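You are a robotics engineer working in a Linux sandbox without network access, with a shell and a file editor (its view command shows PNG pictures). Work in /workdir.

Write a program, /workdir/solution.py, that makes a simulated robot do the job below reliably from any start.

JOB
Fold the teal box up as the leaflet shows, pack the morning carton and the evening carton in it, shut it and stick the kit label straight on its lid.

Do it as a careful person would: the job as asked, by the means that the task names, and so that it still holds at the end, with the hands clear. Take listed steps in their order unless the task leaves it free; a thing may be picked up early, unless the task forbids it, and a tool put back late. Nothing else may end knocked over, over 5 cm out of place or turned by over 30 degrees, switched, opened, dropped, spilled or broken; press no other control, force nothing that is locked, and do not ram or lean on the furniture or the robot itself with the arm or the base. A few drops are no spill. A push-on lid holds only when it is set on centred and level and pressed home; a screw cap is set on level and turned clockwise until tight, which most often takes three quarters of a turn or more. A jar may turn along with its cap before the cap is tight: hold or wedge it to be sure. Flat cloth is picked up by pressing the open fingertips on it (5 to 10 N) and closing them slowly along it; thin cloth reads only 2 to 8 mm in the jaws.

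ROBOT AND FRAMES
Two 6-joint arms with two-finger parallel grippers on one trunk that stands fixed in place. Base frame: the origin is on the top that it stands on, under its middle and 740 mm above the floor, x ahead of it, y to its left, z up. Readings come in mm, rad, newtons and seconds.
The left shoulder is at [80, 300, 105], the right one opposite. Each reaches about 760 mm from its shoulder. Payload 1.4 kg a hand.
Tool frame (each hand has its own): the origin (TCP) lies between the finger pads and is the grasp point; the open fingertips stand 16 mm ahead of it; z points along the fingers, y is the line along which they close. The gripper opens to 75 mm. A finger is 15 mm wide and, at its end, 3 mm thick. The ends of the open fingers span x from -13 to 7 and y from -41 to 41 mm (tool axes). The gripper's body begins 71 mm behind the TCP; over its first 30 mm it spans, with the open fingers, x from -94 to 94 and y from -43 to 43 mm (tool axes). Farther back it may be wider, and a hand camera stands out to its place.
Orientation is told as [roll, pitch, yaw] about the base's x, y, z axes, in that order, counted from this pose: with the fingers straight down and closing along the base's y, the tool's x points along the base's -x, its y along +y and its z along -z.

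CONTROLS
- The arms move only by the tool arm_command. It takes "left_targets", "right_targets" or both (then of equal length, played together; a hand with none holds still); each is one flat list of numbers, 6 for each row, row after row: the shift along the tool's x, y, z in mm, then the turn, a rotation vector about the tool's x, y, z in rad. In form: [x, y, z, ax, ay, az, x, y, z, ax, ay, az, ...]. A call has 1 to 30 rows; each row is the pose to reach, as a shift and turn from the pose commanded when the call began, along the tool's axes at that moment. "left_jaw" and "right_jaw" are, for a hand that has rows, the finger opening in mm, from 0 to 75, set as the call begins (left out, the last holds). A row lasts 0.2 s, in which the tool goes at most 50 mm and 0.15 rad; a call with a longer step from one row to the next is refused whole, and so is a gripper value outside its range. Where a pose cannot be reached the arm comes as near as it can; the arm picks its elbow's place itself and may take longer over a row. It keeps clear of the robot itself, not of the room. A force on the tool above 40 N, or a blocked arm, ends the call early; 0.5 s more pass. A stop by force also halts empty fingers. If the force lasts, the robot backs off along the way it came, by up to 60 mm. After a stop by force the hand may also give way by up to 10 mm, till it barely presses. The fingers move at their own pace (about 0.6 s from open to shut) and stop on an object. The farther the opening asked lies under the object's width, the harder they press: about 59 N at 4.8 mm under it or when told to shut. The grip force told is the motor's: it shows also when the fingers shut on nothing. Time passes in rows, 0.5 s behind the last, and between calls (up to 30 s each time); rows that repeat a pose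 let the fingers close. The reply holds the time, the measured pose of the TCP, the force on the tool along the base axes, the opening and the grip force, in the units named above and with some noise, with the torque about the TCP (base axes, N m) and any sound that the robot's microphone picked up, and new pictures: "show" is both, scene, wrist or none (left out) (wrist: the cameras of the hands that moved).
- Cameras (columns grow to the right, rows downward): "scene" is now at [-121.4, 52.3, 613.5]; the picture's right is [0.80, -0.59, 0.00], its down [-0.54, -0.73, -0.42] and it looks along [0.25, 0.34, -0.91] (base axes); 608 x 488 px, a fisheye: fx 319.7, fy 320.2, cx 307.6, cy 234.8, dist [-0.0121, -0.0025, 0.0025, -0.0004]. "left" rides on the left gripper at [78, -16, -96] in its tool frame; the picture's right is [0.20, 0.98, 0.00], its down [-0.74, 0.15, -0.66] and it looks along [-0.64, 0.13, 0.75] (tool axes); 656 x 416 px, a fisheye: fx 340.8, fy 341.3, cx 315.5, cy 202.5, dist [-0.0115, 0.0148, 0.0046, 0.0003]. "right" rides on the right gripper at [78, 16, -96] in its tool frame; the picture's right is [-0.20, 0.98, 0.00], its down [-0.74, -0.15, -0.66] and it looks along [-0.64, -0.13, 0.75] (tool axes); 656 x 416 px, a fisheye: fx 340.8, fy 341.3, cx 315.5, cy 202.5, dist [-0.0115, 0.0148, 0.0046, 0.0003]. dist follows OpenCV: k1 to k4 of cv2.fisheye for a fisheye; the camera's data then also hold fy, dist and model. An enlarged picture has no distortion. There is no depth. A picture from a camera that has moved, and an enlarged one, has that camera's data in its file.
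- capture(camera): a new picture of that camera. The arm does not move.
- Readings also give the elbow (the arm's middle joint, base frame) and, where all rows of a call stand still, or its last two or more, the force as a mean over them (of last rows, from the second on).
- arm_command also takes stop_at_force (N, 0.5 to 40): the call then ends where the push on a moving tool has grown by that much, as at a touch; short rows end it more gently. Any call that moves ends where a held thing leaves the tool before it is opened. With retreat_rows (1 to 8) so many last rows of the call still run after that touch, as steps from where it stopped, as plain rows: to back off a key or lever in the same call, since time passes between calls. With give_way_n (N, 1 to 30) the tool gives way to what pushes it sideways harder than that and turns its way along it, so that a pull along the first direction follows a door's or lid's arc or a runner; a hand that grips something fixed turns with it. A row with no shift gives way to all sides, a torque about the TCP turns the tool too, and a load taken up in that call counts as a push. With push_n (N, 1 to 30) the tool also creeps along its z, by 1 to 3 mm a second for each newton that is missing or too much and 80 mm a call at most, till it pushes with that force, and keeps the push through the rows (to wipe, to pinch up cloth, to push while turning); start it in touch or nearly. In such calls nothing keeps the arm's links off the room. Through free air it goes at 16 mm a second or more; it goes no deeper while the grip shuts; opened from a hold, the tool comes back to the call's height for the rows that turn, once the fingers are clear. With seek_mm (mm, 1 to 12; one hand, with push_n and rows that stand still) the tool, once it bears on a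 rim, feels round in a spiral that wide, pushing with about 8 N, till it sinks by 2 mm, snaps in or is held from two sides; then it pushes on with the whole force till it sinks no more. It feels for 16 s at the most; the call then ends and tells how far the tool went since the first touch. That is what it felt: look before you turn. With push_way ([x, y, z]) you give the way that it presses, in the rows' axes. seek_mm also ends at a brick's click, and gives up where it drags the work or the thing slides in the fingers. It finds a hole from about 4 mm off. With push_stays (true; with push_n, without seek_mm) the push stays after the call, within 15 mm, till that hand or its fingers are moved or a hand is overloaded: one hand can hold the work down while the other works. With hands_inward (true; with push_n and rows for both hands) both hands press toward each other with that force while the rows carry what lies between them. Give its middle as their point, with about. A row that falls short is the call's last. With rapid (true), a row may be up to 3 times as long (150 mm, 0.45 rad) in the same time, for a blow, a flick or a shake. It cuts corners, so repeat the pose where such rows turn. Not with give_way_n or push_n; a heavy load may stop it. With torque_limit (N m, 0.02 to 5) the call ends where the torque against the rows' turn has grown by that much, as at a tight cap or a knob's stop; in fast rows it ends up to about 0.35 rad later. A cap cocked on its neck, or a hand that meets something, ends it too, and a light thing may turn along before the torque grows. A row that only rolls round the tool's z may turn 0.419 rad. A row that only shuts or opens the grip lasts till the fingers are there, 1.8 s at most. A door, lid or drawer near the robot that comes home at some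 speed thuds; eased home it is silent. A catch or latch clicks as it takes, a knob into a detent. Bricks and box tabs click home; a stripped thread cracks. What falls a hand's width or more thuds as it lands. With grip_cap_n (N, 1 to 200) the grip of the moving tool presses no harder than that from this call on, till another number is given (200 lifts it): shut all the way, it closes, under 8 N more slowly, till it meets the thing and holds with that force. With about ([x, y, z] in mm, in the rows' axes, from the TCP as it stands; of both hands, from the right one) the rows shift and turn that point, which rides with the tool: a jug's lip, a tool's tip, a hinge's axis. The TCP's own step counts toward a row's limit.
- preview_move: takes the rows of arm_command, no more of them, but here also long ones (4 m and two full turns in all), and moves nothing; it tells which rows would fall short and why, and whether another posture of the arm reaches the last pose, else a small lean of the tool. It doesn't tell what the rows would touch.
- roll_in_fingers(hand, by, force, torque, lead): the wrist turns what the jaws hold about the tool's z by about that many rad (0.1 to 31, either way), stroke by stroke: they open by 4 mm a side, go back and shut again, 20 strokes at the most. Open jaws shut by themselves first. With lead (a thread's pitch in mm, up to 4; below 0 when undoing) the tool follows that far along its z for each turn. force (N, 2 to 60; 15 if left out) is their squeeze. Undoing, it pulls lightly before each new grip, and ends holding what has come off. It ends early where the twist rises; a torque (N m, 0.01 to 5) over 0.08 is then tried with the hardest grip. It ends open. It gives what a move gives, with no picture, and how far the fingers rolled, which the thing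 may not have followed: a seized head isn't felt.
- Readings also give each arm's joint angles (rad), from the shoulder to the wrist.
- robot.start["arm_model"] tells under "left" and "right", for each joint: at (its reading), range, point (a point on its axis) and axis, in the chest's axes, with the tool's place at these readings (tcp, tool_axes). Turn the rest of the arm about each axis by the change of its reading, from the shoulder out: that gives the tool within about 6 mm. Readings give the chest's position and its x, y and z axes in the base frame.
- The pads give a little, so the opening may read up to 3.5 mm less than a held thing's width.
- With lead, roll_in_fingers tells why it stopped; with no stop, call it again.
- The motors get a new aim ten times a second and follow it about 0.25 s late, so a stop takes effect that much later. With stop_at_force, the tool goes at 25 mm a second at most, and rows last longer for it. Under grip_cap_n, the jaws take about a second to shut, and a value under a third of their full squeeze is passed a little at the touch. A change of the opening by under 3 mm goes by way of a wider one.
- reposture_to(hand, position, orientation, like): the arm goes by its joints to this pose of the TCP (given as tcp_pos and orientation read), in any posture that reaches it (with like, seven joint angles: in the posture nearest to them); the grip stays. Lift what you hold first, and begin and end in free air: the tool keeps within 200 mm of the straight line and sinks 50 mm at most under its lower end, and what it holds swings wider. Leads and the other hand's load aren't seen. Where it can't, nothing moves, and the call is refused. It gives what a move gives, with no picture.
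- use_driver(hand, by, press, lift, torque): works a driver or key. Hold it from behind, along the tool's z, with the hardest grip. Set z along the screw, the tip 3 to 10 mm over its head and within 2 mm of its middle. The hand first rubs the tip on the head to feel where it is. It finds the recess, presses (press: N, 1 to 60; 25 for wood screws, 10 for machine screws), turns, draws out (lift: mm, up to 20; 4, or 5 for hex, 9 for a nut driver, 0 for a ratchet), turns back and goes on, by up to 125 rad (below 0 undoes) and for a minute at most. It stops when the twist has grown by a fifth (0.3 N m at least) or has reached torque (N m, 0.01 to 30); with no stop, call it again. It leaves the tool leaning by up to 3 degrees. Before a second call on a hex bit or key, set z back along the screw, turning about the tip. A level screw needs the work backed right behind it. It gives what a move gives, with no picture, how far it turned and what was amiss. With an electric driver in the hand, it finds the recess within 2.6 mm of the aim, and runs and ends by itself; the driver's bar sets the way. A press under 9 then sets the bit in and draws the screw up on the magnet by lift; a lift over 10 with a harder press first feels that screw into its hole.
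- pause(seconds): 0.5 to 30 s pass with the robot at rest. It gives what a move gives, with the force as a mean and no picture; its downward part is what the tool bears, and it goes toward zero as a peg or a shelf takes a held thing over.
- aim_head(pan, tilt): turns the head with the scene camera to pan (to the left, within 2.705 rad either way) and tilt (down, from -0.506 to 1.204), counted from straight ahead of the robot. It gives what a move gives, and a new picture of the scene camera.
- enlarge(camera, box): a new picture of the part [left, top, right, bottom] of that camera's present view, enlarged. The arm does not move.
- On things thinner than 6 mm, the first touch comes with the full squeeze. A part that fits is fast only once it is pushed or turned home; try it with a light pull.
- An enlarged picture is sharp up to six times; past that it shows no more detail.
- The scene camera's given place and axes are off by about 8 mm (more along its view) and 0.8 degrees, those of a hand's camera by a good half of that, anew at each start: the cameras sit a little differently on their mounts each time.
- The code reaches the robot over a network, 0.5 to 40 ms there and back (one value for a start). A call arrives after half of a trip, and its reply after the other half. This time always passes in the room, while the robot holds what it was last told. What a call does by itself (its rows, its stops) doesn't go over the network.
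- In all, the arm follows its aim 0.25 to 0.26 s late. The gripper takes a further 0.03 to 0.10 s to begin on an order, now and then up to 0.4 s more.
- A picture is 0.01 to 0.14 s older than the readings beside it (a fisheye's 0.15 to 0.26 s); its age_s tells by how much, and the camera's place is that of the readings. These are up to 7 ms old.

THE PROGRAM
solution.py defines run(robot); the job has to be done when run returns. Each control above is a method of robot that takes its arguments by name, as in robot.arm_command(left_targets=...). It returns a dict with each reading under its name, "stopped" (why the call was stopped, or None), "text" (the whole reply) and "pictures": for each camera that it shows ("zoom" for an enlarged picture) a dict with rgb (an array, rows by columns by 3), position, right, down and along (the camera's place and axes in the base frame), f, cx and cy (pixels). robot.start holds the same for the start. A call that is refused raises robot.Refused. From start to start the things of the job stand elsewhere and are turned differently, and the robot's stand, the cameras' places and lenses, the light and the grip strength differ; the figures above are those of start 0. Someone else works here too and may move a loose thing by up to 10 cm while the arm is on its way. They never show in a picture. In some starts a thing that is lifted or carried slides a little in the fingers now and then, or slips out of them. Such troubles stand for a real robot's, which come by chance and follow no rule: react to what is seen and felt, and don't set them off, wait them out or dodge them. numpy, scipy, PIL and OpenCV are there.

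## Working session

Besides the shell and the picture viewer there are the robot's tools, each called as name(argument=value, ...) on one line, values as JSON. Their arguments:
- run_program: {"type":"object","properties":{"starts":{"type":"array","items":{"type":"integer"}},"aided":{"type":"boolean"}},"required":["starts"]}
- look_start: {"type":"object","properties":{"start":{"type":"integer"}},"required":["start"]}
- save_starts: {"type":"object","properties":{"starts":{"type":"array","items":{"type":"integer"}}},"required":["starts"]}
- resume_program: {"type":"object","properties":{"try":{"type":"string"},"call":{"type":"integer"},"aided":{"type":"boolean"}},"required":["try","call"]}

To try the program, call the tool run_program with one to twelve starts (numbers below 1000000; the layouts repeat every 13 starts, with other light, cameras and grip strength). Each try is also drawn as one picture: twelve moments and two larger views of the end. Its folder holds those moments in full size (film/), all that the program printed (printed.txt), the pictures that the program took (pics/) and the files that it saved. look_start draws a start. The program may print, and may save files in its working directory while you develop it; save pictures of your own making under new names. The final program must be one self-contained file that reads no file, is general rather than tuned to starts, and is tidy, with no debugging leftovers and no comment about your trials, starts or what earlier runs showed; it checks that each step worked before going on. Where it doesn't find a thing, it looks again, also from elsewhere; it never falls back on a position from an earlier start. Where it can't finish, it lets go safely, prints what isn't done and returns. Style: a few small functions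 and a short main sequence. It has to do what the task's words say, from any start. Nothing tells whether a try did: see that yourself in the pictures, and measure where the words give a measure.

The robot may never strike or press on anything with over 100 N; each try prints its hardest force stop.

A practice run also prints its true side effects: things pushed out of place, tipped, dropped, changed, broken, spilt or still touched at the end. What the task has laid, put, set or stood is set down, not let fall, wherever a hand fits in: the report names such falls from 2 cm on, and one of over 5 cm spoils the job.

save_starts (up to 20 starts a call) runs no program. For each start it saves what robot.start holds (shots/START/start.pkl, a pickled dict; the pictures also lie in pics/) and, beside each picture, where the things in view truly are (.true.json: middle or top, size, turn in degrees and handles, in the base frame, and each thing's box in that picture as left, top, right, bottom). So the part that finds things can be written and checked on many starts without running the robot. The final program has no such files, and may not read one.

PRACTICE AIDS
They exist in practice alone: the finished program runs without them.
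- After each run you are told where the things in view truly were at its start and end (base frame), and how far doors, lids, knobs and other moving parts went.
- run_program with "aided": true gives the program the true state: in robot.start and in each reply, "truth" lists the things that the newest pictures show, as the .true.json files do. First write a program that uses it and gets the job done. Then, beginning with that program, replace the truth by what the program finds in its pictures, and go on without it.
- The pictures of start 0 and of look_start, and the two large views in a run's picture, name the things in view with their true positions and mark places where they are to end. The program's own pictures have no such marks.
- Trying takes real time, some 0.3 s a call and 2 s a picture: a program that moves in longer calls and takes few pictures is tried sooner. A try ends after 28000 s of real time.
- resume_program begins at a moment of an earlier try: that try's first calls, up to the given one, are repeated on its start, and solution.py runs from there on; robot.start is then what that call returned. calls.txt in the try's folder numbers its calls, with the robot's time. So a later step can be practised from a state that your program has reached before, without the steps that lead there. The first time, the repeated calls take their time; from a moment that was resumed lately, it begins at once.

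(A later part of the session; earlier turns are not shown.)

```bash
cd /workdir; ls -la dev; wc -l dev/*.py
```

```text
total 108
drwxr-xr-x 5 agent agent 4096 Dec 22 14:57 .
drwxr-xr-x 7 agent agent 4096 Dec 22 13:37 ..
drwxr-xr-x 2 agent agent 4096 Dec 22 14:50 __pycache__
-rw-r--r-- 1 agent agent 2120 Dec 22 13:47 ana.py
-rw-r--r-- 1 agent agent 3216 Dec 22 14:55 box.py
-rw-r--r-- 1 agent agent 2520 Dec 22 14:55 cal.py
-rw-r--r-- 1 agent agent  711 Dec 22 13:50 cal_10.pkl
-rw-r--r-- 1 agent agent  711 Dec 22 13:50 cal_23.pkl
-rw-r--r-- 1 agent agent 4379 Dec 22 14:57 fake.py
-rw-r--r-- 1 agent agent 4527 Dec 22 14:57 geo.py
-rw-r--r-- 1 agent agent 4015 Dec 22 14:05 kin.py
-rw-r--r-- 1 agent agent 4063 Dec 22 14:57 lab.py
-rw-r--r-- 1 agent agent 5828 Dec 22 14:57 lay.py
-rw-r--r-- 1 agent agent  185 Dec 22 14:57 main.py
-rw-r--r-- 1 agent agent 1213 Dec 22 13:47 mont.py
drwxr-xr-x 2 agent agent 4096 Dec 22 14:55 old
-rw-r--r-- 1 agent agent 8125 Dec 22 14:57 rig.py
-rw-r--r-- 1 agent agent 1307 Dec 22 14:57 rig0.py
drwxr-xr-x 2 agent agent 4096 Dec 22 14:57 saves
-rw-r--r-- 1 agent agent 7545 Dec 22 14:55 see.py
-rw-r--r-- 1 agent agent 1062 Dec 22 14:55 t1.py
-rwxr-xr-x 1 agent agent  386 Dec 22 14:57 use.sh
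   40 dev/ana.py
   69 dev/box.py
   55 dev/cal.py
   70 dev/fake.py
   56 dev/geo.py
  117 dev/kin.py
   67 dev/lab.py
  128 dev/lay.py
    6 dev/main.py
   26 dev/mont.py
  175 dev/rig.py
   25 dev/rig0.py
  148 dev/see.py
   20 dev/t1.py
 1002 total
```

```bash
cd /workdir/dev; cat kin.py box.py
```

```text
import numpy as np
from scipy.spatial.transform import Rotation

SIDE = {"left": 1.0, "right": -1.0}
DOWN = np.diag([-1.0, 1.0, -1.0])
UPPER_ARM, FOREARM, FOREARM_BEND = 264.0, np.hypot(245.0, 60.0), np.arctan2(60.0, 245.0)
WRIST, HAND, CRANK = 74.0, 166.3, 44.0
LOW = np.array([-2.583, -1.536, 0.035, -1.536, 0.035, -2.059])
HIGH = np.array([3.019, 2.059, 3.054, 1.536, 3.107, 2.059])


def turn(axis, angle):
    c, s = np.cos(angle), np.sin(angle)
    i, j = {"x": (1, 2), "y": (2, 0), "z": (0, 1)}[axis]
    T = np.eye(4)
    T[i, i], T[i, j], T[j, i], T[j, j] = c, -s, s, c
    return T


def shift(x=0.0, y=0.0, z=0.0):
    T = np.eye(4)
    T[:3, 3] = x, y, z
    return T


def frame(R, p):
    T = np.eye(4)
    T[:3, :3], T[:3, 3] = R, p
    return T


def inverse(T):
    return frame(T[:3, :3].T, -T[:3, :3].T @ T[:3, 3])


def carry(T, points):
    return np.asarray(points, float) @ T[:3, :3].T + T[:3, 3]


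def unit(v):
    v = np.asarray(v, float)
    return v / np.linalg.norm(v, axis=-1, keepdims=True)


def to_row(T):
    return np.r_[T[:3, 3], Rotation.from_matrix(T[:3, :3]).as_rotvec()]


def from_row(row):
    return frame(Rotation.from_rotvec(row[3:6]).as_matrix(), row[:3])


def links(hand, q):
    """Frames of shoulder, elbow, wrist, hand root and tool at the joint angles q."""
    s = SIDE[hand]
    shoulder = shift(60, 300 * s, 105) @ turn("z", -s * q[0]) @ shift(20) @ turn("y", q[1])
    elbow = shoulder @ shift(z=UPPER_ARM) @ turn("y", q[2] - np.pi / 2)
    wrist = elbow @ shift(245, 0, 60) @ turn("y", q[3])
    root = wrist @ shift(WRIST) @ turn("z", s * (q[4] - np.pi / 2))
    tool = root @ turn("x", -s * q[5]) @ shift(HAND, 0, -CRANK) @ turn("y", np.pi / 2)
    return shoulder, elbow, wrist, root, tool


def forward(hand, q):
    return links(hand, q)[-1]


def joints(hand, T):
    """Joint angles that put the tool at T, whether or not they lie within their ranges."""
    s = SIDE[hand]
    root = carry(T, [-CRANK, 0, -HAND]) - [60, 300 * s, 105]
    heading = np.arctan2(root[1], root[0])
    R = turn("z", -heading)[:3, :3] @ T[:3, :3]
    swing, pitch = np.arcsin(np.clip(R[1, 2], -1, 1)), np.arctan2(-R[2, 2], R[0, 2])
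    out = np.hypot(root[0], root[1]) - 20 - WRIST * np.cos(pitch)
    up = root[2] + WRIST * np.sin(pitch)
    bend = np.arccos(np.clip((out**2 + up**2 - UPPER_ARM**2 - FOREARM**2) / (2 * UPPER_ARM * FOREARM), -1, 1))
    lean = np.arctan2(out, up) - np.arctan2(FOREARM * np.sin(bend), UPPER_ARM + FOREARM * np.cos(bend))
    elbow = bend + FOREARM_BEND if bend > 0 else -1.0
    x = ((turn("y", pitch) @ turn("z", swing))[:3, :3].T @ R)[:, 0]
    return np.array([-s * heading, lean, elbow, pitch - lean - elbow + np.pi / 2, np.pi / 2 + s * swing, -s * np.arctan2(x[1], -x[2])])


def margin(hand, T):
    q = joints(hand, T)
    return min((q - LOW).min(), (HIGH - q).min())


def rpy_pose(p, rpy):
    return frame(Rotation.from_euler("xyz", rpy).as_matrix() @ DOWN, p)


def pose_rpy(T):
    return Rotation.from_matrix(T[:3, :3] @ DOWN).as_euler("xyz")


def aim(p, z, x):
    """Pose at p with the fingers along z and the camera's side as near to x as may be."""
    z = unit(z)
    y = unit(np.cross(z, x))
    return frame(np.c_[np.cross(y, z), y, z], p)


def between(A, B, step=20.0, swing=0.1, least=1):
    """Poses on the straight way from A (left out) to B."""
    row = to_row(inverse(A) @ B)
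    n = int(np.ceil(max(np.linalg.norm(row[:3]) / step, np.linalg.norm(row[3:]) / swing, least, 1)))
    return [A @ from_row(row * (i + 1) / n) for i in range(n)]


def jacobian(hand, q, point):
    """How a point that rides with the tool moves and how the tool turns with each joint."""
    s = SIDE[hand]
    shoulder, elbow, wrist, root, _ = links(hand, q)
    axes = np.array([[0, 0, -s], shoulder[:3, 1], elbow[:3, 1], wrist[:3, 1], s * root[:3, 2], -s * root[:3, 0]])
    pivots = np.array([[60, 300 * s, 0]] + [F[:3, 3] for F in (shoulder, elbow, wrist, root, root)])
    return np.c_[np.cross(axes, point - pivots), axes].T
from kin import *

CARD = 3.0
# Panels of the flat blank: parent, direction from the crease, distance of the crease, corners counter-clockwise.
# The box's x points to its right, its y to the lid. Middle panels give their right half alone.
MIDDLE_PANELS = {
    "base": (None, (0, 1), 0, [(88.2, -51.5), (88.2, 51.5)]),
    "front": ("base", (0, -1), 51.5, [(85, -110.3), (85, -51.5)]),
    "back": ("base", (0, 1), 51.5, [(85, 51.5), (85, 110.5)]),
    "lid": ("back", (0, 1), 110.5, [(76.6, 110.5), (76.6, 210)]),
    "tuck": ("lid", (0, 1), 210, [(72.8, 210), (72.8, 242.5), (71.2, 250), (66.8, 256.4), (60.4, 260.7), (52.8, 262.3)]),
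}
SIDE_PANELS = {
    "outer": ("base", 88.2, [(88.2, -53), (147.3, -53), (147.3, 53), (88.2, 53)]),
    "top": ("outer", 147.3, [(147.3, -49), (154.1, -48.6), (154.1, 48.6), (147.3, 49)]),
    "inner": ("top", 154.1, [(154.1, -48.6), (210.5, -45.7), (210.5, 45.7), (154.1, 48.6)]),
    "front ear": ("front", 85, [(85, -108), (107, -106.7), (131.1, -92.5), (131.1, -58.5), (127.5, -54.8), (85, -54.8)]),
    "back ear": ("back", 85, [(85, 54.8), (127.5, 54.8), (131.1, 58.5), (131.1, 92.5), (107, 106.7), (85, 108)]),
    "wing": ("lid", 76.6, [(76.6, 112.5), (84, 113.3), (92, 117), (102, 124), (111, 133), (120, 144), (127, 155.3),
                           (127, 186), (76.6, 203.5)]),
}


def list_panels():
    panels = {name: (parent, way, at, half + [(-x, y) for x, y in half[::-1]])
              for name, (parent, way, at, half) in MIDDLE_PANELS.items()}
    for side, s in (("right", 1), ("left", -1)):
        for name, (parent, at, corners) in SIDE_PANELS.items():
            parent = f"{side} {parent}" if parent in SIDE_PANELS else parent
            panels[f"{side} {name}"] = (parent, (s, 0), at, [(s * x, y) for x, y in corners[::s]])
    return panels


def list_rims(step=5.0):
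    """Points along all panels' edges: the panel's number, the point and the edge's direction."""
    rims = []
    for number, (*_, corners) in enumerate(PANELS.values()):
        ring = np.c_[corners, np.zeros(len(corners))]
        for a, b in zip(ring, np.roll(ring, -1, 0)):
            n = max(1, int(np.linalg.norm(b - a) / step))
            rims += [(number, a + t * (b - a), unit(b - a) * (t > 0)) for t in np.r_[0, (np.arange(n) + 0.5) / n]]
    return [np.array(column) for column in zip(*rims)]


PANELS = list_panels()
RIM_PANEL, RIM_POINT, RIM_WAY = list_rims()


def panel_frames(folds):
    """Where each panel's flat coordinates have gone, given the creases' angles in degrees."""
    frames = {}
    for name, (parent, (dx, dy), at, _) in PANELS.items():
        crease, angle = shift(dx * at, dy * at, CARD / 2), np.radians(folds.get(name, 0))
        bend = turn("x", dy * angle) if dy else turn("y", -dx * angle)
        frames[name] = frames.get(parent, np.eye(4)) @ crease @ bend @ inverse(crease)
    return frames


def folded(folds, panels, points):
    frames = np.array(list(panel_frames(folds).values()))[panels]
    return np.einsum("nij,nj->ni", frames[:, :3, :3], points) + frames[:, :3, 3]


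def place(x, y, yaw):
    return shift(x, y) @ turn("z", yaw)


def place_of(T):
    return np.array([T[0, 3], T[1, 3], np.arctan2(T[1, 0], T[0, 0])])
```

```bash
cd /workdir/dev; cat rig.py lay.py
```

```text
from cal import *

FRICTION = np.array([0.003, 0.0105, 0.010, 0.005, 0.007, 0.006])
STIFFNESS = np.array([80.0, 80.0, 80.0, 10.0, 10.0, 10.0])
PARKED = np.array([-0.3, -0.3, 1.75, 1.1, 1.57, 0.0])
UPRIGHT = aim([0, 0, 0], [0, 0, -1], [0, -1, 0])
TIP, CORNER = (0.5, 0.0, 16.0), (5.8, 0.0, 16.0)
# Balls that cover wrist, gripper and camera: link, middle and radius.
BALLS = [(2, (74, 0, 62), 44), (2, (15, 0, 20), 50), (3, (0, 0, 0), 44), (4, (-44, 0, -115), 36), (4, (87, -18, -108), 21),
         (4, (-18, 0, -28), 26)] + [(4, (x, y, -74), 29) for x in (-77, -11) for y in (-25, 25)]


class Trouble(Exception):
    pass


def balls(hand, q):
    frames = links(hand, q)
    return np.array([[*carry(frames[i], np.multiply(c, [1, SIDE[hand], 1])), r] for i, c, r in BALLS])


def gap(a, b):
    return (np.linalg.norm(a[:, None, :3] - b[:, :3], axis=2) - a[:, None, 3] - b[:, 3]).min()


class Arm:
    """One arm, led through stations: true poses, each with the force that the fingertips are to exert there."""

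    def __init__(self, rig, hand):
        self.rig, self.hand, self.side, self.errors = rig, hand, -SIDE[hand], ERROR_MEAN
        self.hear(rig.state)
        self.restart(self.read, lost=True)

    def restart(self, sent, lost):
        self.sent, self.wanted, self.lost = sent, joints(self.hand, sent), lost
        self.drag, self.push = np.zeros(6), np.zeros(3)

    def hear(self, state):
        self.read = rpy_pose(state[self.hand + "_tcp_pos"], state[self.hand + "_orientation"])
        self.q, self.width = joints(self.hand, self.read), state[self.hand + "_gripper_width"]

    @property
    def other(self):
        return self.rig.arms["left" if self.hand == "right" else "right"]

    @property
    def strain(self):
        return joints(self.hand, self.sent) - FRICTION * self.drag - self.q

    @property
    def pose(self):
        torques = gravity_torques(self.hand, self.q) - (STIFFNESS * self.strain)[1:5]
        return true_pose(self.hand, self.errors, self.q, torques)

    @property
    def goal(self):
        return true_pose(self.hand, self.errors, self.wanted)

    @property
    def felt(self):
        """The force that the fingertips exert, told by how far the soft joints give way."""
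        levers = 1e-3 * jacobian(self.hand, self.q, carry(self.read, TIP))[:3] / (STIFFNESS * FRICTION)
        return np.linalg.lstsq(levers.T, self.strain / FRICTION, rcond=None)[0]

    def at(self, where, stance, point=TIP, push=(0, 0, 0)):
        """A station in the box's frame, mirrored so that x points to this hand's own side.

        The stance gives in degrees the hand's lean outward, its lean to the front and its spin from the front outward.
        """
        mirror, (out, front, spin) = np.array([self.side, 1, 1]), np.radians(stance)
        T = shift(*mirror * where) @ turn("y", self.side * out) @ turn("x", front) @ turn("z", self.side * spin)
        return self.rig.box @ T @ UPRIGHT @ shift(*-mirror * point), self.rig.box[:3, :3] @ (mirror * push)

    def where(self, point=TIP):
        mirror = np.array([self.side, 1, 1])
        return mirror * carry(inverse(self.rig.box) @ self.pose, mirror * point)

    def room(self, T):
        """Millimetres by which a pose keeps clear of the joints' limits, the robot's own body and the things about."""
        hand, posts = balls(self.hand, joints(self.hand, T))[:, None], self.rig.posts()
        aside = np.linalg.norm(hand[..., :2] - posts[:, :2], axis=2) - posts[:, 2]
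        return min(200 * (margin(self.hand, T) - 0.05), (np.maximum(aside, hand[..., 2] - posts[:, 3]) - hand[..., 3]).min())

    def solve(self, T):
        q = first = joints(self.hand, T)
        for _ in range(4):
            q = q + first - joints(self.hand, true_pose(self.hand, self.errors, q))
        return np.clip(q, LOW + 0.03, HIGH - 0.03)

    def rows(self, path):
        """Rows that lead by as much as the joints' friction and the force will hold the arm back."""
        begin, rows = inverse(self.sent), []
        for T, push in path:
            q = self.solve(T)
            self.drag = np.clip(self.drag + 3 * (q - self.wanted) / FRICTION, -1, 1)
            lead = 1e-3 * push @ jacobian(self.hand, q, carry(forward(self.hand, q), TIP))[:3] / STIFFNESS
            self.wanted, self.push = q, push
            self.sent = forward(self.hand, np.clip(q + lead + FRICTION * self.drag, LOW + 0.015, HIGH - 0.015))
            rows += to_row(begin @ self.sent).tolist()
        return rows

    def way(self, stations, step=25.0):
        path = [(self.goal, self.push)]
        for station in stations:
            T, push = station if isinstance(station, tuple) else (station, np.zeros(3))
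            last, pushed = path[-1]
            poses = between(last, T, step, 0.1, np.linalg.norm(push - pushed) / 2.5)
            path += [(P, pushed + (push - pushed) * (i + 1) / len(poses)) for i, P in enumerate(poses)]
        return path[1:]

    def move(self, *stations, jaw=None, step=25.0, rest=0, **options):
        path = self.way(stations, step)
        self.rig.play({self: path + path[-1:] * rest}, jaw, **options)

    def rise(self, height, **options):
        self.move(self.goal, shift(z=height) @ self.goal, **options)

    def travel(self, station, jaw=None):
        """Goes through free air to a station, joint by joint."""
        if self.lost:
            T = shift(z=5) @ self.read
            self.rig.call("reposture_to", hand=self.hand, position=T[:3, 3].tolist(), orientation=pose_rpy(T).tolist())
            self.restart(T, lost=False)
        end = self.solve(station[0] if isinstance(station, tuple) else station)
        fine = [forward(self.hand, q) for q in np.linspace(self.wanted, end, 13)]
        steps = np.array([to_row(inverse(A) @ B) for A, B in zip(fine, fine[1:])]).reshape(-1, 2, 3)
        n = int(12 * (np.linalg.norm(steps, axis=2) / [36, 0.11]).max()) + 2
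        path = [(true_pose(self.hand, self.errors, q), np.zeros(3)) for q in np.linspace(self.wanted, end, n)[1:]]
        self.rig.play({self: path}, jaw)

    def park(self):
        self.travel(forward(self.hand, PARKED))

    def look(self):
        self.rig.call("pause", seconds=0.5)
        view = View(self.rig.call("capture", camera=self.hand)["pictures"][self.hand])
        view.pose = self.pose @ mount(self.hand) @ from_row(self.errors[16:])
        return view


class Rig:
    """The robot, and what is known of the box and of the things about it."""

    def __init__(self, robot):
        self.robot, self.state = robot, robot.start
        self.arms = {hand: Arm(self, hand) for hand in SIDE}
        self.box, self.folds, self.things = None, {}, {}

    def call(self, control, **arguments):
        self.state = getattr(self.robot, control)(**arguments)
        for arm in self.arms.values():
            arm.hear(self.state)
        return self.state

    def posts(self):
        """Upright cylinders round the table, the robot's fixed parts and the things: x, y, radius and height."""
        fixed = [(0, 0, 2000, 0), (60, 300, 62, 170), (60, -300, 62, 170), (0, 0, 30, 900), (0, 0, 55, 50)]
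        return np.array(fixed + [(*T[:2, 3], *((80, 76) if name == "feeder" else (48, 18))) for name, T in self.things.items()])

    def play(self, paths, jaw=None, **options):
        n = max(len(path) for path in paths.values())
        for i in range(0, n, 30):
            order = dict(options)
            for arm, path in paths.items():
                order[arm.hand + "_targets"] = arm.rows((path + path[-1:] * n)[i:min(i + 30, n)])
                if jaw is not None and i == 0:
                    order[arm.hand + "_jaw"] = float(jaw)
            self.call("arm_command", **order)
            if self.state["stopped"] or "out of reach" in self.state["text"]:
                for arm in self.arms.values():
                    arm.restart(arm.read, lost=True)
                raise Trouble(self.state["stopped"] or "a pose was out of reach")

    def together(self, stations, jaw=None, step=25.0):
        self.play({arm: arm.way(stations(arm), step) for arm in self.arms.values()}, jaw)
from rig import *
from lab import note  # dev
import itertools

FACING = -np.pi / 2
# Spots of the flat blank on which a fingertip may drag it.
SPOTS = [(x, y, CARD) for x, y in [(0, -80), (0, 0), (0, 80), (0, 160), (0, 235)]
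         + [(s * x, y) for s in (1, -1) for x, y in [(60, -80), (60, 0), (60, 80), (55, 160), (120, 0), (180, 0)]]]


def crowding(rig, B, spare):
    """How badly the flat blank at B would be in the way of the other things."""
    rim = carry(B, RIM_POINT[::4])[:, :2]
    cost = 5 * max(0, rim[:, 0].max() + 15 - rig.wall_ahead) + 5 * max(0, rig.wall_behind + 15 - rim[:, 0].min())
    for x, y, radius, height in rig.posts()[5:]:
        cost += height / 9 * max(0, radius + spare - np.linalg.norm(rim - [x, y], axis=1).min())
    return cost


def free_place(rig, x, y, yaw, spare):
    """The best place for the flat blank near x and y, and its cost."""
    places = [place(X, Y, yaw) for X in np.arange(min(rig.edge - 85, 240), 90, -10) for Y in np.arange(-300, 301, 10)]
    costs = [crowding(rig, B, spare) + 0.6 * abs(B[0, 3] - x) + 0.3 * abs(B[1, 3] - y) for B in places]
    return places[np.argmin(costs)], min(costs)


def next_place(rig, goal):
    """Where the blank goes next on the less crowded way round to the goal."""
    here, there, ways = place_of(rig.box), place_of(goal), []
    for full in (0, -2 * np.pi):
        there[2] = here[2] + (FACING - here[2]) % (2 * np.pi) + full
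        n = int(abs(there[2] - here[2]) / 0.95) + 1
        stops = [free_place(rig, *stop, 10) for stop in np.linspace(here, there, n + 1)[1:-1]] + [(goal, 0)]
        ways.append((sum(cost + 40 for _, cost in stops), stops[0][0]))
    return min(ways, key=lambda way: way[0])[1]


def dragging_pose(arm, p, roll):
    away = unit((p - [60, 300 * SIDE[arm.hand], 0]) * [1, 1, 0])
    return aim(p, 0.75 * away + [0, 0, -1], roll * np.cross(away, [0, 0, 1])) @ shift(*np.negative(TIP))


def plan_slide(rig, places):
    """For each hand the poses with which it can follow one spot of the blank through the places, and their room."""
    options = []
    for arm in rig.arms.values():
        options.append([])
        for spot, roll in itertools.product(SPOTS, (1, -1)):
            poses = [dragging_pose(arm, carry(B, spot), roll) for B in places[::max(1, len(places) // 4)] + places[-1:]]
            room = min(arm.room(T) for T in poses)
            if room > 0:
                options[-1].append((room, spot, roll, [balls(arm.hand, joints(arm.hand, T)) for T in poses]))

    def merit(pair):
        (room_a, spot_a, _, a), (room_b, spot_b, _, b) = pair
        return min(room_a, room_b, *map(gap, a, b), np.linalg.norm(np.subtract(spot_a, spot_b)) / 6 - 10)

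    pair = max(itertools.product(*options), key=merit, default=None)
    if pair and merit(pair) > 8:
        return {arm: [dragging_pose(arm, carry(B, spot), roll) for B in places]
                for arm, (_, spot, roll, _) in zip(rig.arms.values(), pair)}


def slide(rig, goal):
    """Drags the flat blank toward the goal under two fingertips."""
    places = [rig.box] + between(rig.box, goal, 12, 0.06)
    while not (plan := plan_slide(rig, places)):
        if len(places) < 3:
            raise Trouble("the flat box lies out of reach")
        places = places[:len(places) // 2 + 1]
    for arm, poses in plan.items():
        arm.travel(shift(z=90) @ poses[0], jaw=0)
    rig.together(lambda arm: [shift(z=20) @ plan[arm][0]])
    rig.together(lambda arm: [(shift(z=-10) @ plan[arm][0], np.array([0, 0, -1.5]))], step=7)
    sunk = {arm: shift(z=carry(arm.pose, TIP)[2] - CARD) for arm in plan}
    note(rig, "touch", *plan)  # dev

    def stations(arm):
        poses = [sunk[arm] @ T for T in plan[arm]]
        tips = np.array([carry(T, TIP) for T in poses])
        return [(T, 1.5 * way - [0, 0, 3]) for T, way in zip(poses, unit(np.gradient(tips, axis=0) + 1e-6))]

    rig.together(stations, step=40)
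    note(rig, "slid", *plan)  # dev
    rig.together(lambda arm: [arm.pose, shift(z=90) @ arm.pose])
    for arm in plan:
        arm.park()
    rig.box = places[-1]


def lay_out(rig):
    """Brings the flat blank between the arms, its lid pointing away from the robot."""
    for _ in range(12):
        survey(rig)
        goal = free_place(rig, 260, 0, FACING, 25)[0]
        if (np.abs(place_of(inverse(goal) @ rig.box)) < [14, 14, 0.07]).all():
            return
        slide(rig, next_place(rig, goal))
    raise Trouble("the flat box could not be brought between the arms")


def calibrate(rig):
    """Learns both arms' errors and the blank's exact place from the hands' views of it."""
    sights, tips, chance = [], [], np.random.default_rng(0)
    for arm in rig.arms.values():
        poses = (arm.at(chance.uniform([-20, -30, 30], [110, 130, 95]), chance.uniform([-10, -10, -10], [35, 30, 100]))[0]
                 for _ in range(400))
        poses = list(itertools.islice((T for T in poses if arm.room(T) > 30), 10))
        arm.travel(shift(z=60) @ min(poses, key=lambda T: joints(arm.hand, T)[5]), jaw=75)
        seen = []
        for T in sorted(poses, key=lambda T: joints(arm.hand, T)[5]):
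            arm.travel(T)
            view = arm.look()
            if sight := sight_blank(view, rig.box):
                sights.append((arm.hand, arm.q, *sight))
            seen.append(sight_fingertips(view, mount(arm.hand)))
        if seen := [pixels for pixels in seen if pixels is not None]:
            tips.append((arm.hand, view, np.median(seen, 0)))
        note(rig, f"sights {len(sights)} tips {len(seen)}")  # dev
        arm.rise(50)
        arm.park()
    errors, rig.box, rest = fit_errors(sights, tips, rig.box)
    for hand, arm in rig.arms.items():
        arm.errors = errors[hand]
    note(rig, f"calibrated {rest:.2f}", box=True)  # dev


from lab import survey  # dev
```

```bash
cd /workdir/dev; cat lab.py main.py use.sh fake.py
```

```text
"""development helpers"""
import pickle, os, re, numpy as np
from rig import *
from rig0 import Rec
np.set_printoptions(precision=1,suppress=True,linewidth=200)
LONG={'front wall':'front','back wall':'back','tuck flap':'tuck','outer wall':'outer','wall top':'top','inner wall':'inner','lid wing':'wing'}
def pname(n):
    n=n.replace('teal box ','')
    for a,b in LONG.items(): n=n.replace(a,b)
    return n
def short(n): return n if n in ('lid','tuck') else n[0].upper() if ' ' not in n else n[0]+''.join(w[0] for w in n.split()[1:]).upper()
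def angles(r): return {pname(t['name']):t['now'] for t in r.get('truth',[]) if 'now' in t and t['name'].startswith('teal')}
def thing(r,name='teal box'): return ([t for t in r.get('truth',[]) if t['name']==name]+[None])[0]
def tplace(t): return place(*t['centre'][:2],np.radians(t['yaw']))
def tline(r):
    b=thing(r)
    return (f"box{[int(v) for v in b['centre']]}{b['yaw']:.0f}/{b['tilt']} ".replace(', ',',') if b else '')+' '.join(f'{short(k)}{v:.0f}' for k,v in sorted(angles(r).items()) if abs(v)>1.5)
def fmt(v): return '('+' '.join(f'{x:.1f}' for x in v)+')'
NO=lambda:int(re.search(r'start(\d+)',os.getcwd()).group(1))
def note(rig,tag,*arms,point=TIP,box=False):
    o=''
    for a in arms:
        m=np.array([a.side,1,1]);I=inverse(rig.box);w=a.where(point)
        o+=f'{a.hand[0]}:{fmt(w)} e{fmt(w-m*carry(I@a.goal,m*point))} F{fmt(m*(I[:3,:3]@a.felt))} w{a.width:.1f} '
    if box: o+=f'B{fmt(place_of(rig.box)*[1,1,57.3])} '+' '.join(f'{short(k)}{v:.0f}' for k,v in sorted(rig.folds.items()))+' |'
    print(f'[{rig.robot.n}]',tag,o,tline(rig.state),file=rig.out,flush=True)
    if hasattr(rig.robot,'report'): rig.robot.report(tag)
EDGE=[350,305,320,320,0,315,0,300,315,322,367,0,320]
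def survey(rig):
    import json
    no=NO()%13;T={t['name']:t for t in json.load(open(f'/workdir/shots/{no}/pics/000_scene.true.json'))['things']}
    LAB={4:(243,-424,-94),11:(185,-477,-90)};MORE={6:{},9:{}}
    lab=tplace(T['kit label']) if 'kit label' in T else place(*LAB[no][:2],np.radians(LAB[no][2]))
    rig.things={'feeder':lab@shift(y=40),**{n:tplace(T[n+' carton']) for n in ('morning','evening') if n+' carton' in T}}
    rig.edge,rig.wall_ahead,rig.wall_behind=(EDGE[no],2000,-135) if EDGE[no] else (600,405,-2000)
    if rig.box is None:
        rig.box=tplace(T['teal box'])
        for a in rig.arms.values(): a.park()
    if not rig.fake:
        head(rig);rig.box=tplace(thing(rig.state))
    note(rig,'survey',box=True)
def head(rig): rig.scene=View(rig.call('aim_head',pan=float(np.arctan2(rig.box[1,3],400)),tilt=1.05)['pictures']['scene'])
def zoom(rig,p=(0,0,30),half=90):
    if rig.fake: return
    u,v=rig.scene.pixels(carry(rig.box,p));u=np.clip(u,half,608-half);v=np.clip(v,half,488-half)
    return View(rig.call('enlarge',camera='scene',box=[int(u-half),int(v-half),int(u+half),int(v+half)])['pictures']['zoom'])
class Lab(Rig):
    def __init__(s,robot):
        s.fake=hasattr(type(robot),'report')
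        super().__init__(robot if s.fake else Rec(robot)); s.out=open('out.txt','w');s.stage=0
        if s.fake: robot.rig=s
        if robot.start['clock']>0.5:
            d=pickle.load(open(f'/workdir/dev/saves/{NO()}_{robot.start["clock"]:.1f}.pkl','rb'));s.robot.n=d.pop('n')
            for h,a in d.pop('arms').items(): s.arms[h].__dict__.update(a);s.arms[h].hear(robot.start)
            s.__dict__.update(d)
    def save(s,name):
        if s.fake: return
        d={k:v for k,v in s.__dict__.items() if k not in ('robot','state','arms','out')};d['n']=s.robot.n
        d['arms']={h:{k:v for k,v in a.__dict__.items() if k!='rig'} for h,a in s.arms.items()}
        pickle.dump(d,open(f'{s.state["clock"]:.1f}.save','wb'));print(f'=== call {s.robot.n} t={s.state["clock"]} next: {name}',file=s.out,flush=True)
def staged(robot,stages,upto=None):
    rig=Lab(robot);names=[n for n,_ in stages];first=names.index(rig.stage) if rig.stage else 0
    for name,f in stages[first:]:
        rig.stage=name;rig.save(name)
        if name==upto: break
        f(rig)
    return rig
from lay import *
from lab import *
def cal(rig):
    if not rig.fake: calibrate(rig)
def run(robot,upto=None):
    staged(robot,[('lay',lay_out),('cal',cal),('back',lambda r:0)],upto)
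#!/bin/sh
# use.sh MOD [UPTO]: points solution.py at dev/MOD.py and gathers the saved stages
printf 'import sys; sys.path.insert(0,"/workdir/dev")\nimport %s\ndef run(robot): %s.run(robot,"%s")\n' $1 $1 $2 > /workdir/solution.py
for f in /workdir/runs/*/*.save; do [ -f $f ] && cp -u $f /workdir/dev/saves/$(echo $f | sed 's/.*start\([0-9]*\)[^/]*\/\(.*\).save/\1_\2.pkl/'); done; true
"""kinematic stand-in for the robot: python3 fake.py MOD STARTS [FROM] ; reports limits, steps and near misses per note()"""
import sys,os,pickle,importlib,numpy as np
from geo import *
FIX=[('table',np.eye(4),blk((-300,900),(-900,900),(-50,0))),('pole',np.eye(4),cyl((0,0,0),(0,0,600),22)),('polefoot',np.eye(4),cyl((0,0,0),(0,0,40),50))]+[(n,shift(60,y),cyl((0,0,0),(0,0,100),42)) for n,y in (('footL',300),('footR',-300))]
SHAPE={'feeder':blk((-60,60),(-59,59),(0,75)),'morning':blk((-46,46),(-22,22),(0,17)),'evening':blk((-46,46),(-22,22),(0,17))}
D=Dist(FIX+[(n,np.eye(4),v) for n,v in SHAPE.items()])
BOX=int(os.environ.get('BOX',0));DRAW=os.environ.get('DRAW','').split(',');IMS=[]
class Refused(Exception): pass
class Fake:
    Refused=Refused
    def __init__(s,no):
        s.start=pickle.load(open(f'/workdir/shots/{no%13}/start.pkl','rb'));s.st=dict(s.start);s.T={h:rpy_pose(s.st[h+'_tcp_pos'],s.st[h+'_orientation']) for h in SIDE};s.n=0;s.t=0;s.bad={};s.no=no
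    def flag(s,k,v): s.bad[k]=min(v,s.bad.get(k,99))
    def pieces(s): return [arm_pieces(h,joints(h,s.T[h]),s.st[h+'_gripper_width']) for h in SIDE]
    def report(s,tag):
        if s.bad: print(f'{s.no} [{s.n}] {tag}:',', '.join(f'{k} {v:.2g}' for k,v in sorted(s.bad.items(),key=lambda x:x[1])[:7]))
        s.bad={}
        if any(d and tag.startswith(d) for d in DRAW):
            B=s.rig.box;ps=s.true()[0]+s.true()[1]+box_pieces(B,s.rig.folds)+s.things()+FIX[1:]
            for e in ((60,-330,420),(0,420,330)):
                im=draw(ps,eye(carry(B,e),carry(B,[0,0,60])),f=520)[0];cv2.putText(im,tag,(4,14),0,.5,(200,0,0));IMS.append(im)
    def things(s): return [(n,T,SHAPE[n]) for n,T in s.rig.things.items() if n in SHAPE]
    def true(s,i=-1):
        return [arm_pieces(h,joints(h,a.log[i][0]) if getattr(a,'log',0) else joints(h,a.goal),s.st[h+'_gripper_width']) for h,a in s.rig.arms.items()]
    def set(s,h,T):
        s.T[h]=T;s.st=dict(s.st);T=forward(h,s.rig.arms[h].wanted);s.st[h+'_tcp_pos']=T[:3,3];s.st[h+'_orientation']=pose_rpy(T)
    def reposture_to(s,hand,position,orientation):
        s.n+=1;s.t+=1.3;s.set(hand,rpy_pose(position,orientation));return s.st
    def arm_command(s,**k):
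        s.n+=1;n=max(len(k.get(h+'_targets',[])) for h in SIDE)//6
        for h in SIDE:
            if h+'_jaw' in k: s.st[h+'_gripper_width']=k[h+'_jaw']
        for i in range(n):
            P=s.true(i)
            for d,a,b in D.near(*P,5)[:1]: s.flag('ARMS '+a[:3]+'/'+b[:3],d)
            for h,p in zip(SIDE,P):
                if h+'_targets' not in k: continue
                T=s.rig.arms[h].log[i][0];m=margin(h,T)
                if m<.06: q=joints(h,T);s.flag(f'LIMIT {h} J{1+np.minimum(q-LOW,HIGH-q).argmin()}',m)
                for d,a,b in D.near(p[3:],FIX+s.things()+p[:1],8):
                    if not (b=='table' and a[1]=='f' and a[3] in '01'): s.flag(a[:4]+'/'+b,d)
                if BOX:
                    for d,a,b in D.near(p[3:],box_pieces(s.rig.box,s.rig.folds),2):
                        if not (a[1]=='f' and a[3]=='0' and BOX==1): s.flag(a[:3]+'/'+b,d)
        for h in SIDE:
            if h+'_targets' in k:
                P=[s.T[h]@from_row(r) for r in np.reshape(k[h+'_targets'],(-1,6))]
                for a,b in zip([s.T[h]]+P,P):
                    r=to_row(inverse(a)@b)
                    if np.linalg.norm(r[:3])>50 or np.linalg.norm(r[3:])>.15: s.flag('STEP '+h,-np.linalg.norm(r[3:]))
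                s.set(h,P[-1]);s.rig.arms[h].log=None
        s.t+=.2*n+.5;return s.st
    def pause(s,seconds): s.n+=1;s.t+=seconds;return s.st
    def aim_head(s,**k): s.n+=1;return s.st
    def capture(s,**k): s.n+=1;return s.st
    def enlarge(s,**k): s.n+=1;return dict(s.st,pictures={'zoom':s.start['pictures']['scene']})
if __name__=='__main__':
    import rig
    rows=rig.Arm.rows
    def logged(a,path): a.log=path;return rows(a,path)
    rig.Arm.rows=logged
    m=importlib.import_module(sys.argv[1])
    for no in (range(13) if sys.argv[2]=='all' else map(int,sys.argv[2].split(','))):
        os.makedirs(f'/tmp/fake_start{no}',exist_ok=True);os.chdir(f'/tmp/fake_start{no}')
        f=Fake(no)
        try: m.run(f,*sys.argv[3:4])
        except rig.Trouble as e: print('TROUBLE',e)
        f.report('end');print(no,'calls',f.n,'time',round(f.t),'box',place_of(f.rig.box))
    if IMS:
        from mont import mont;mont(IMS,4,400)
```

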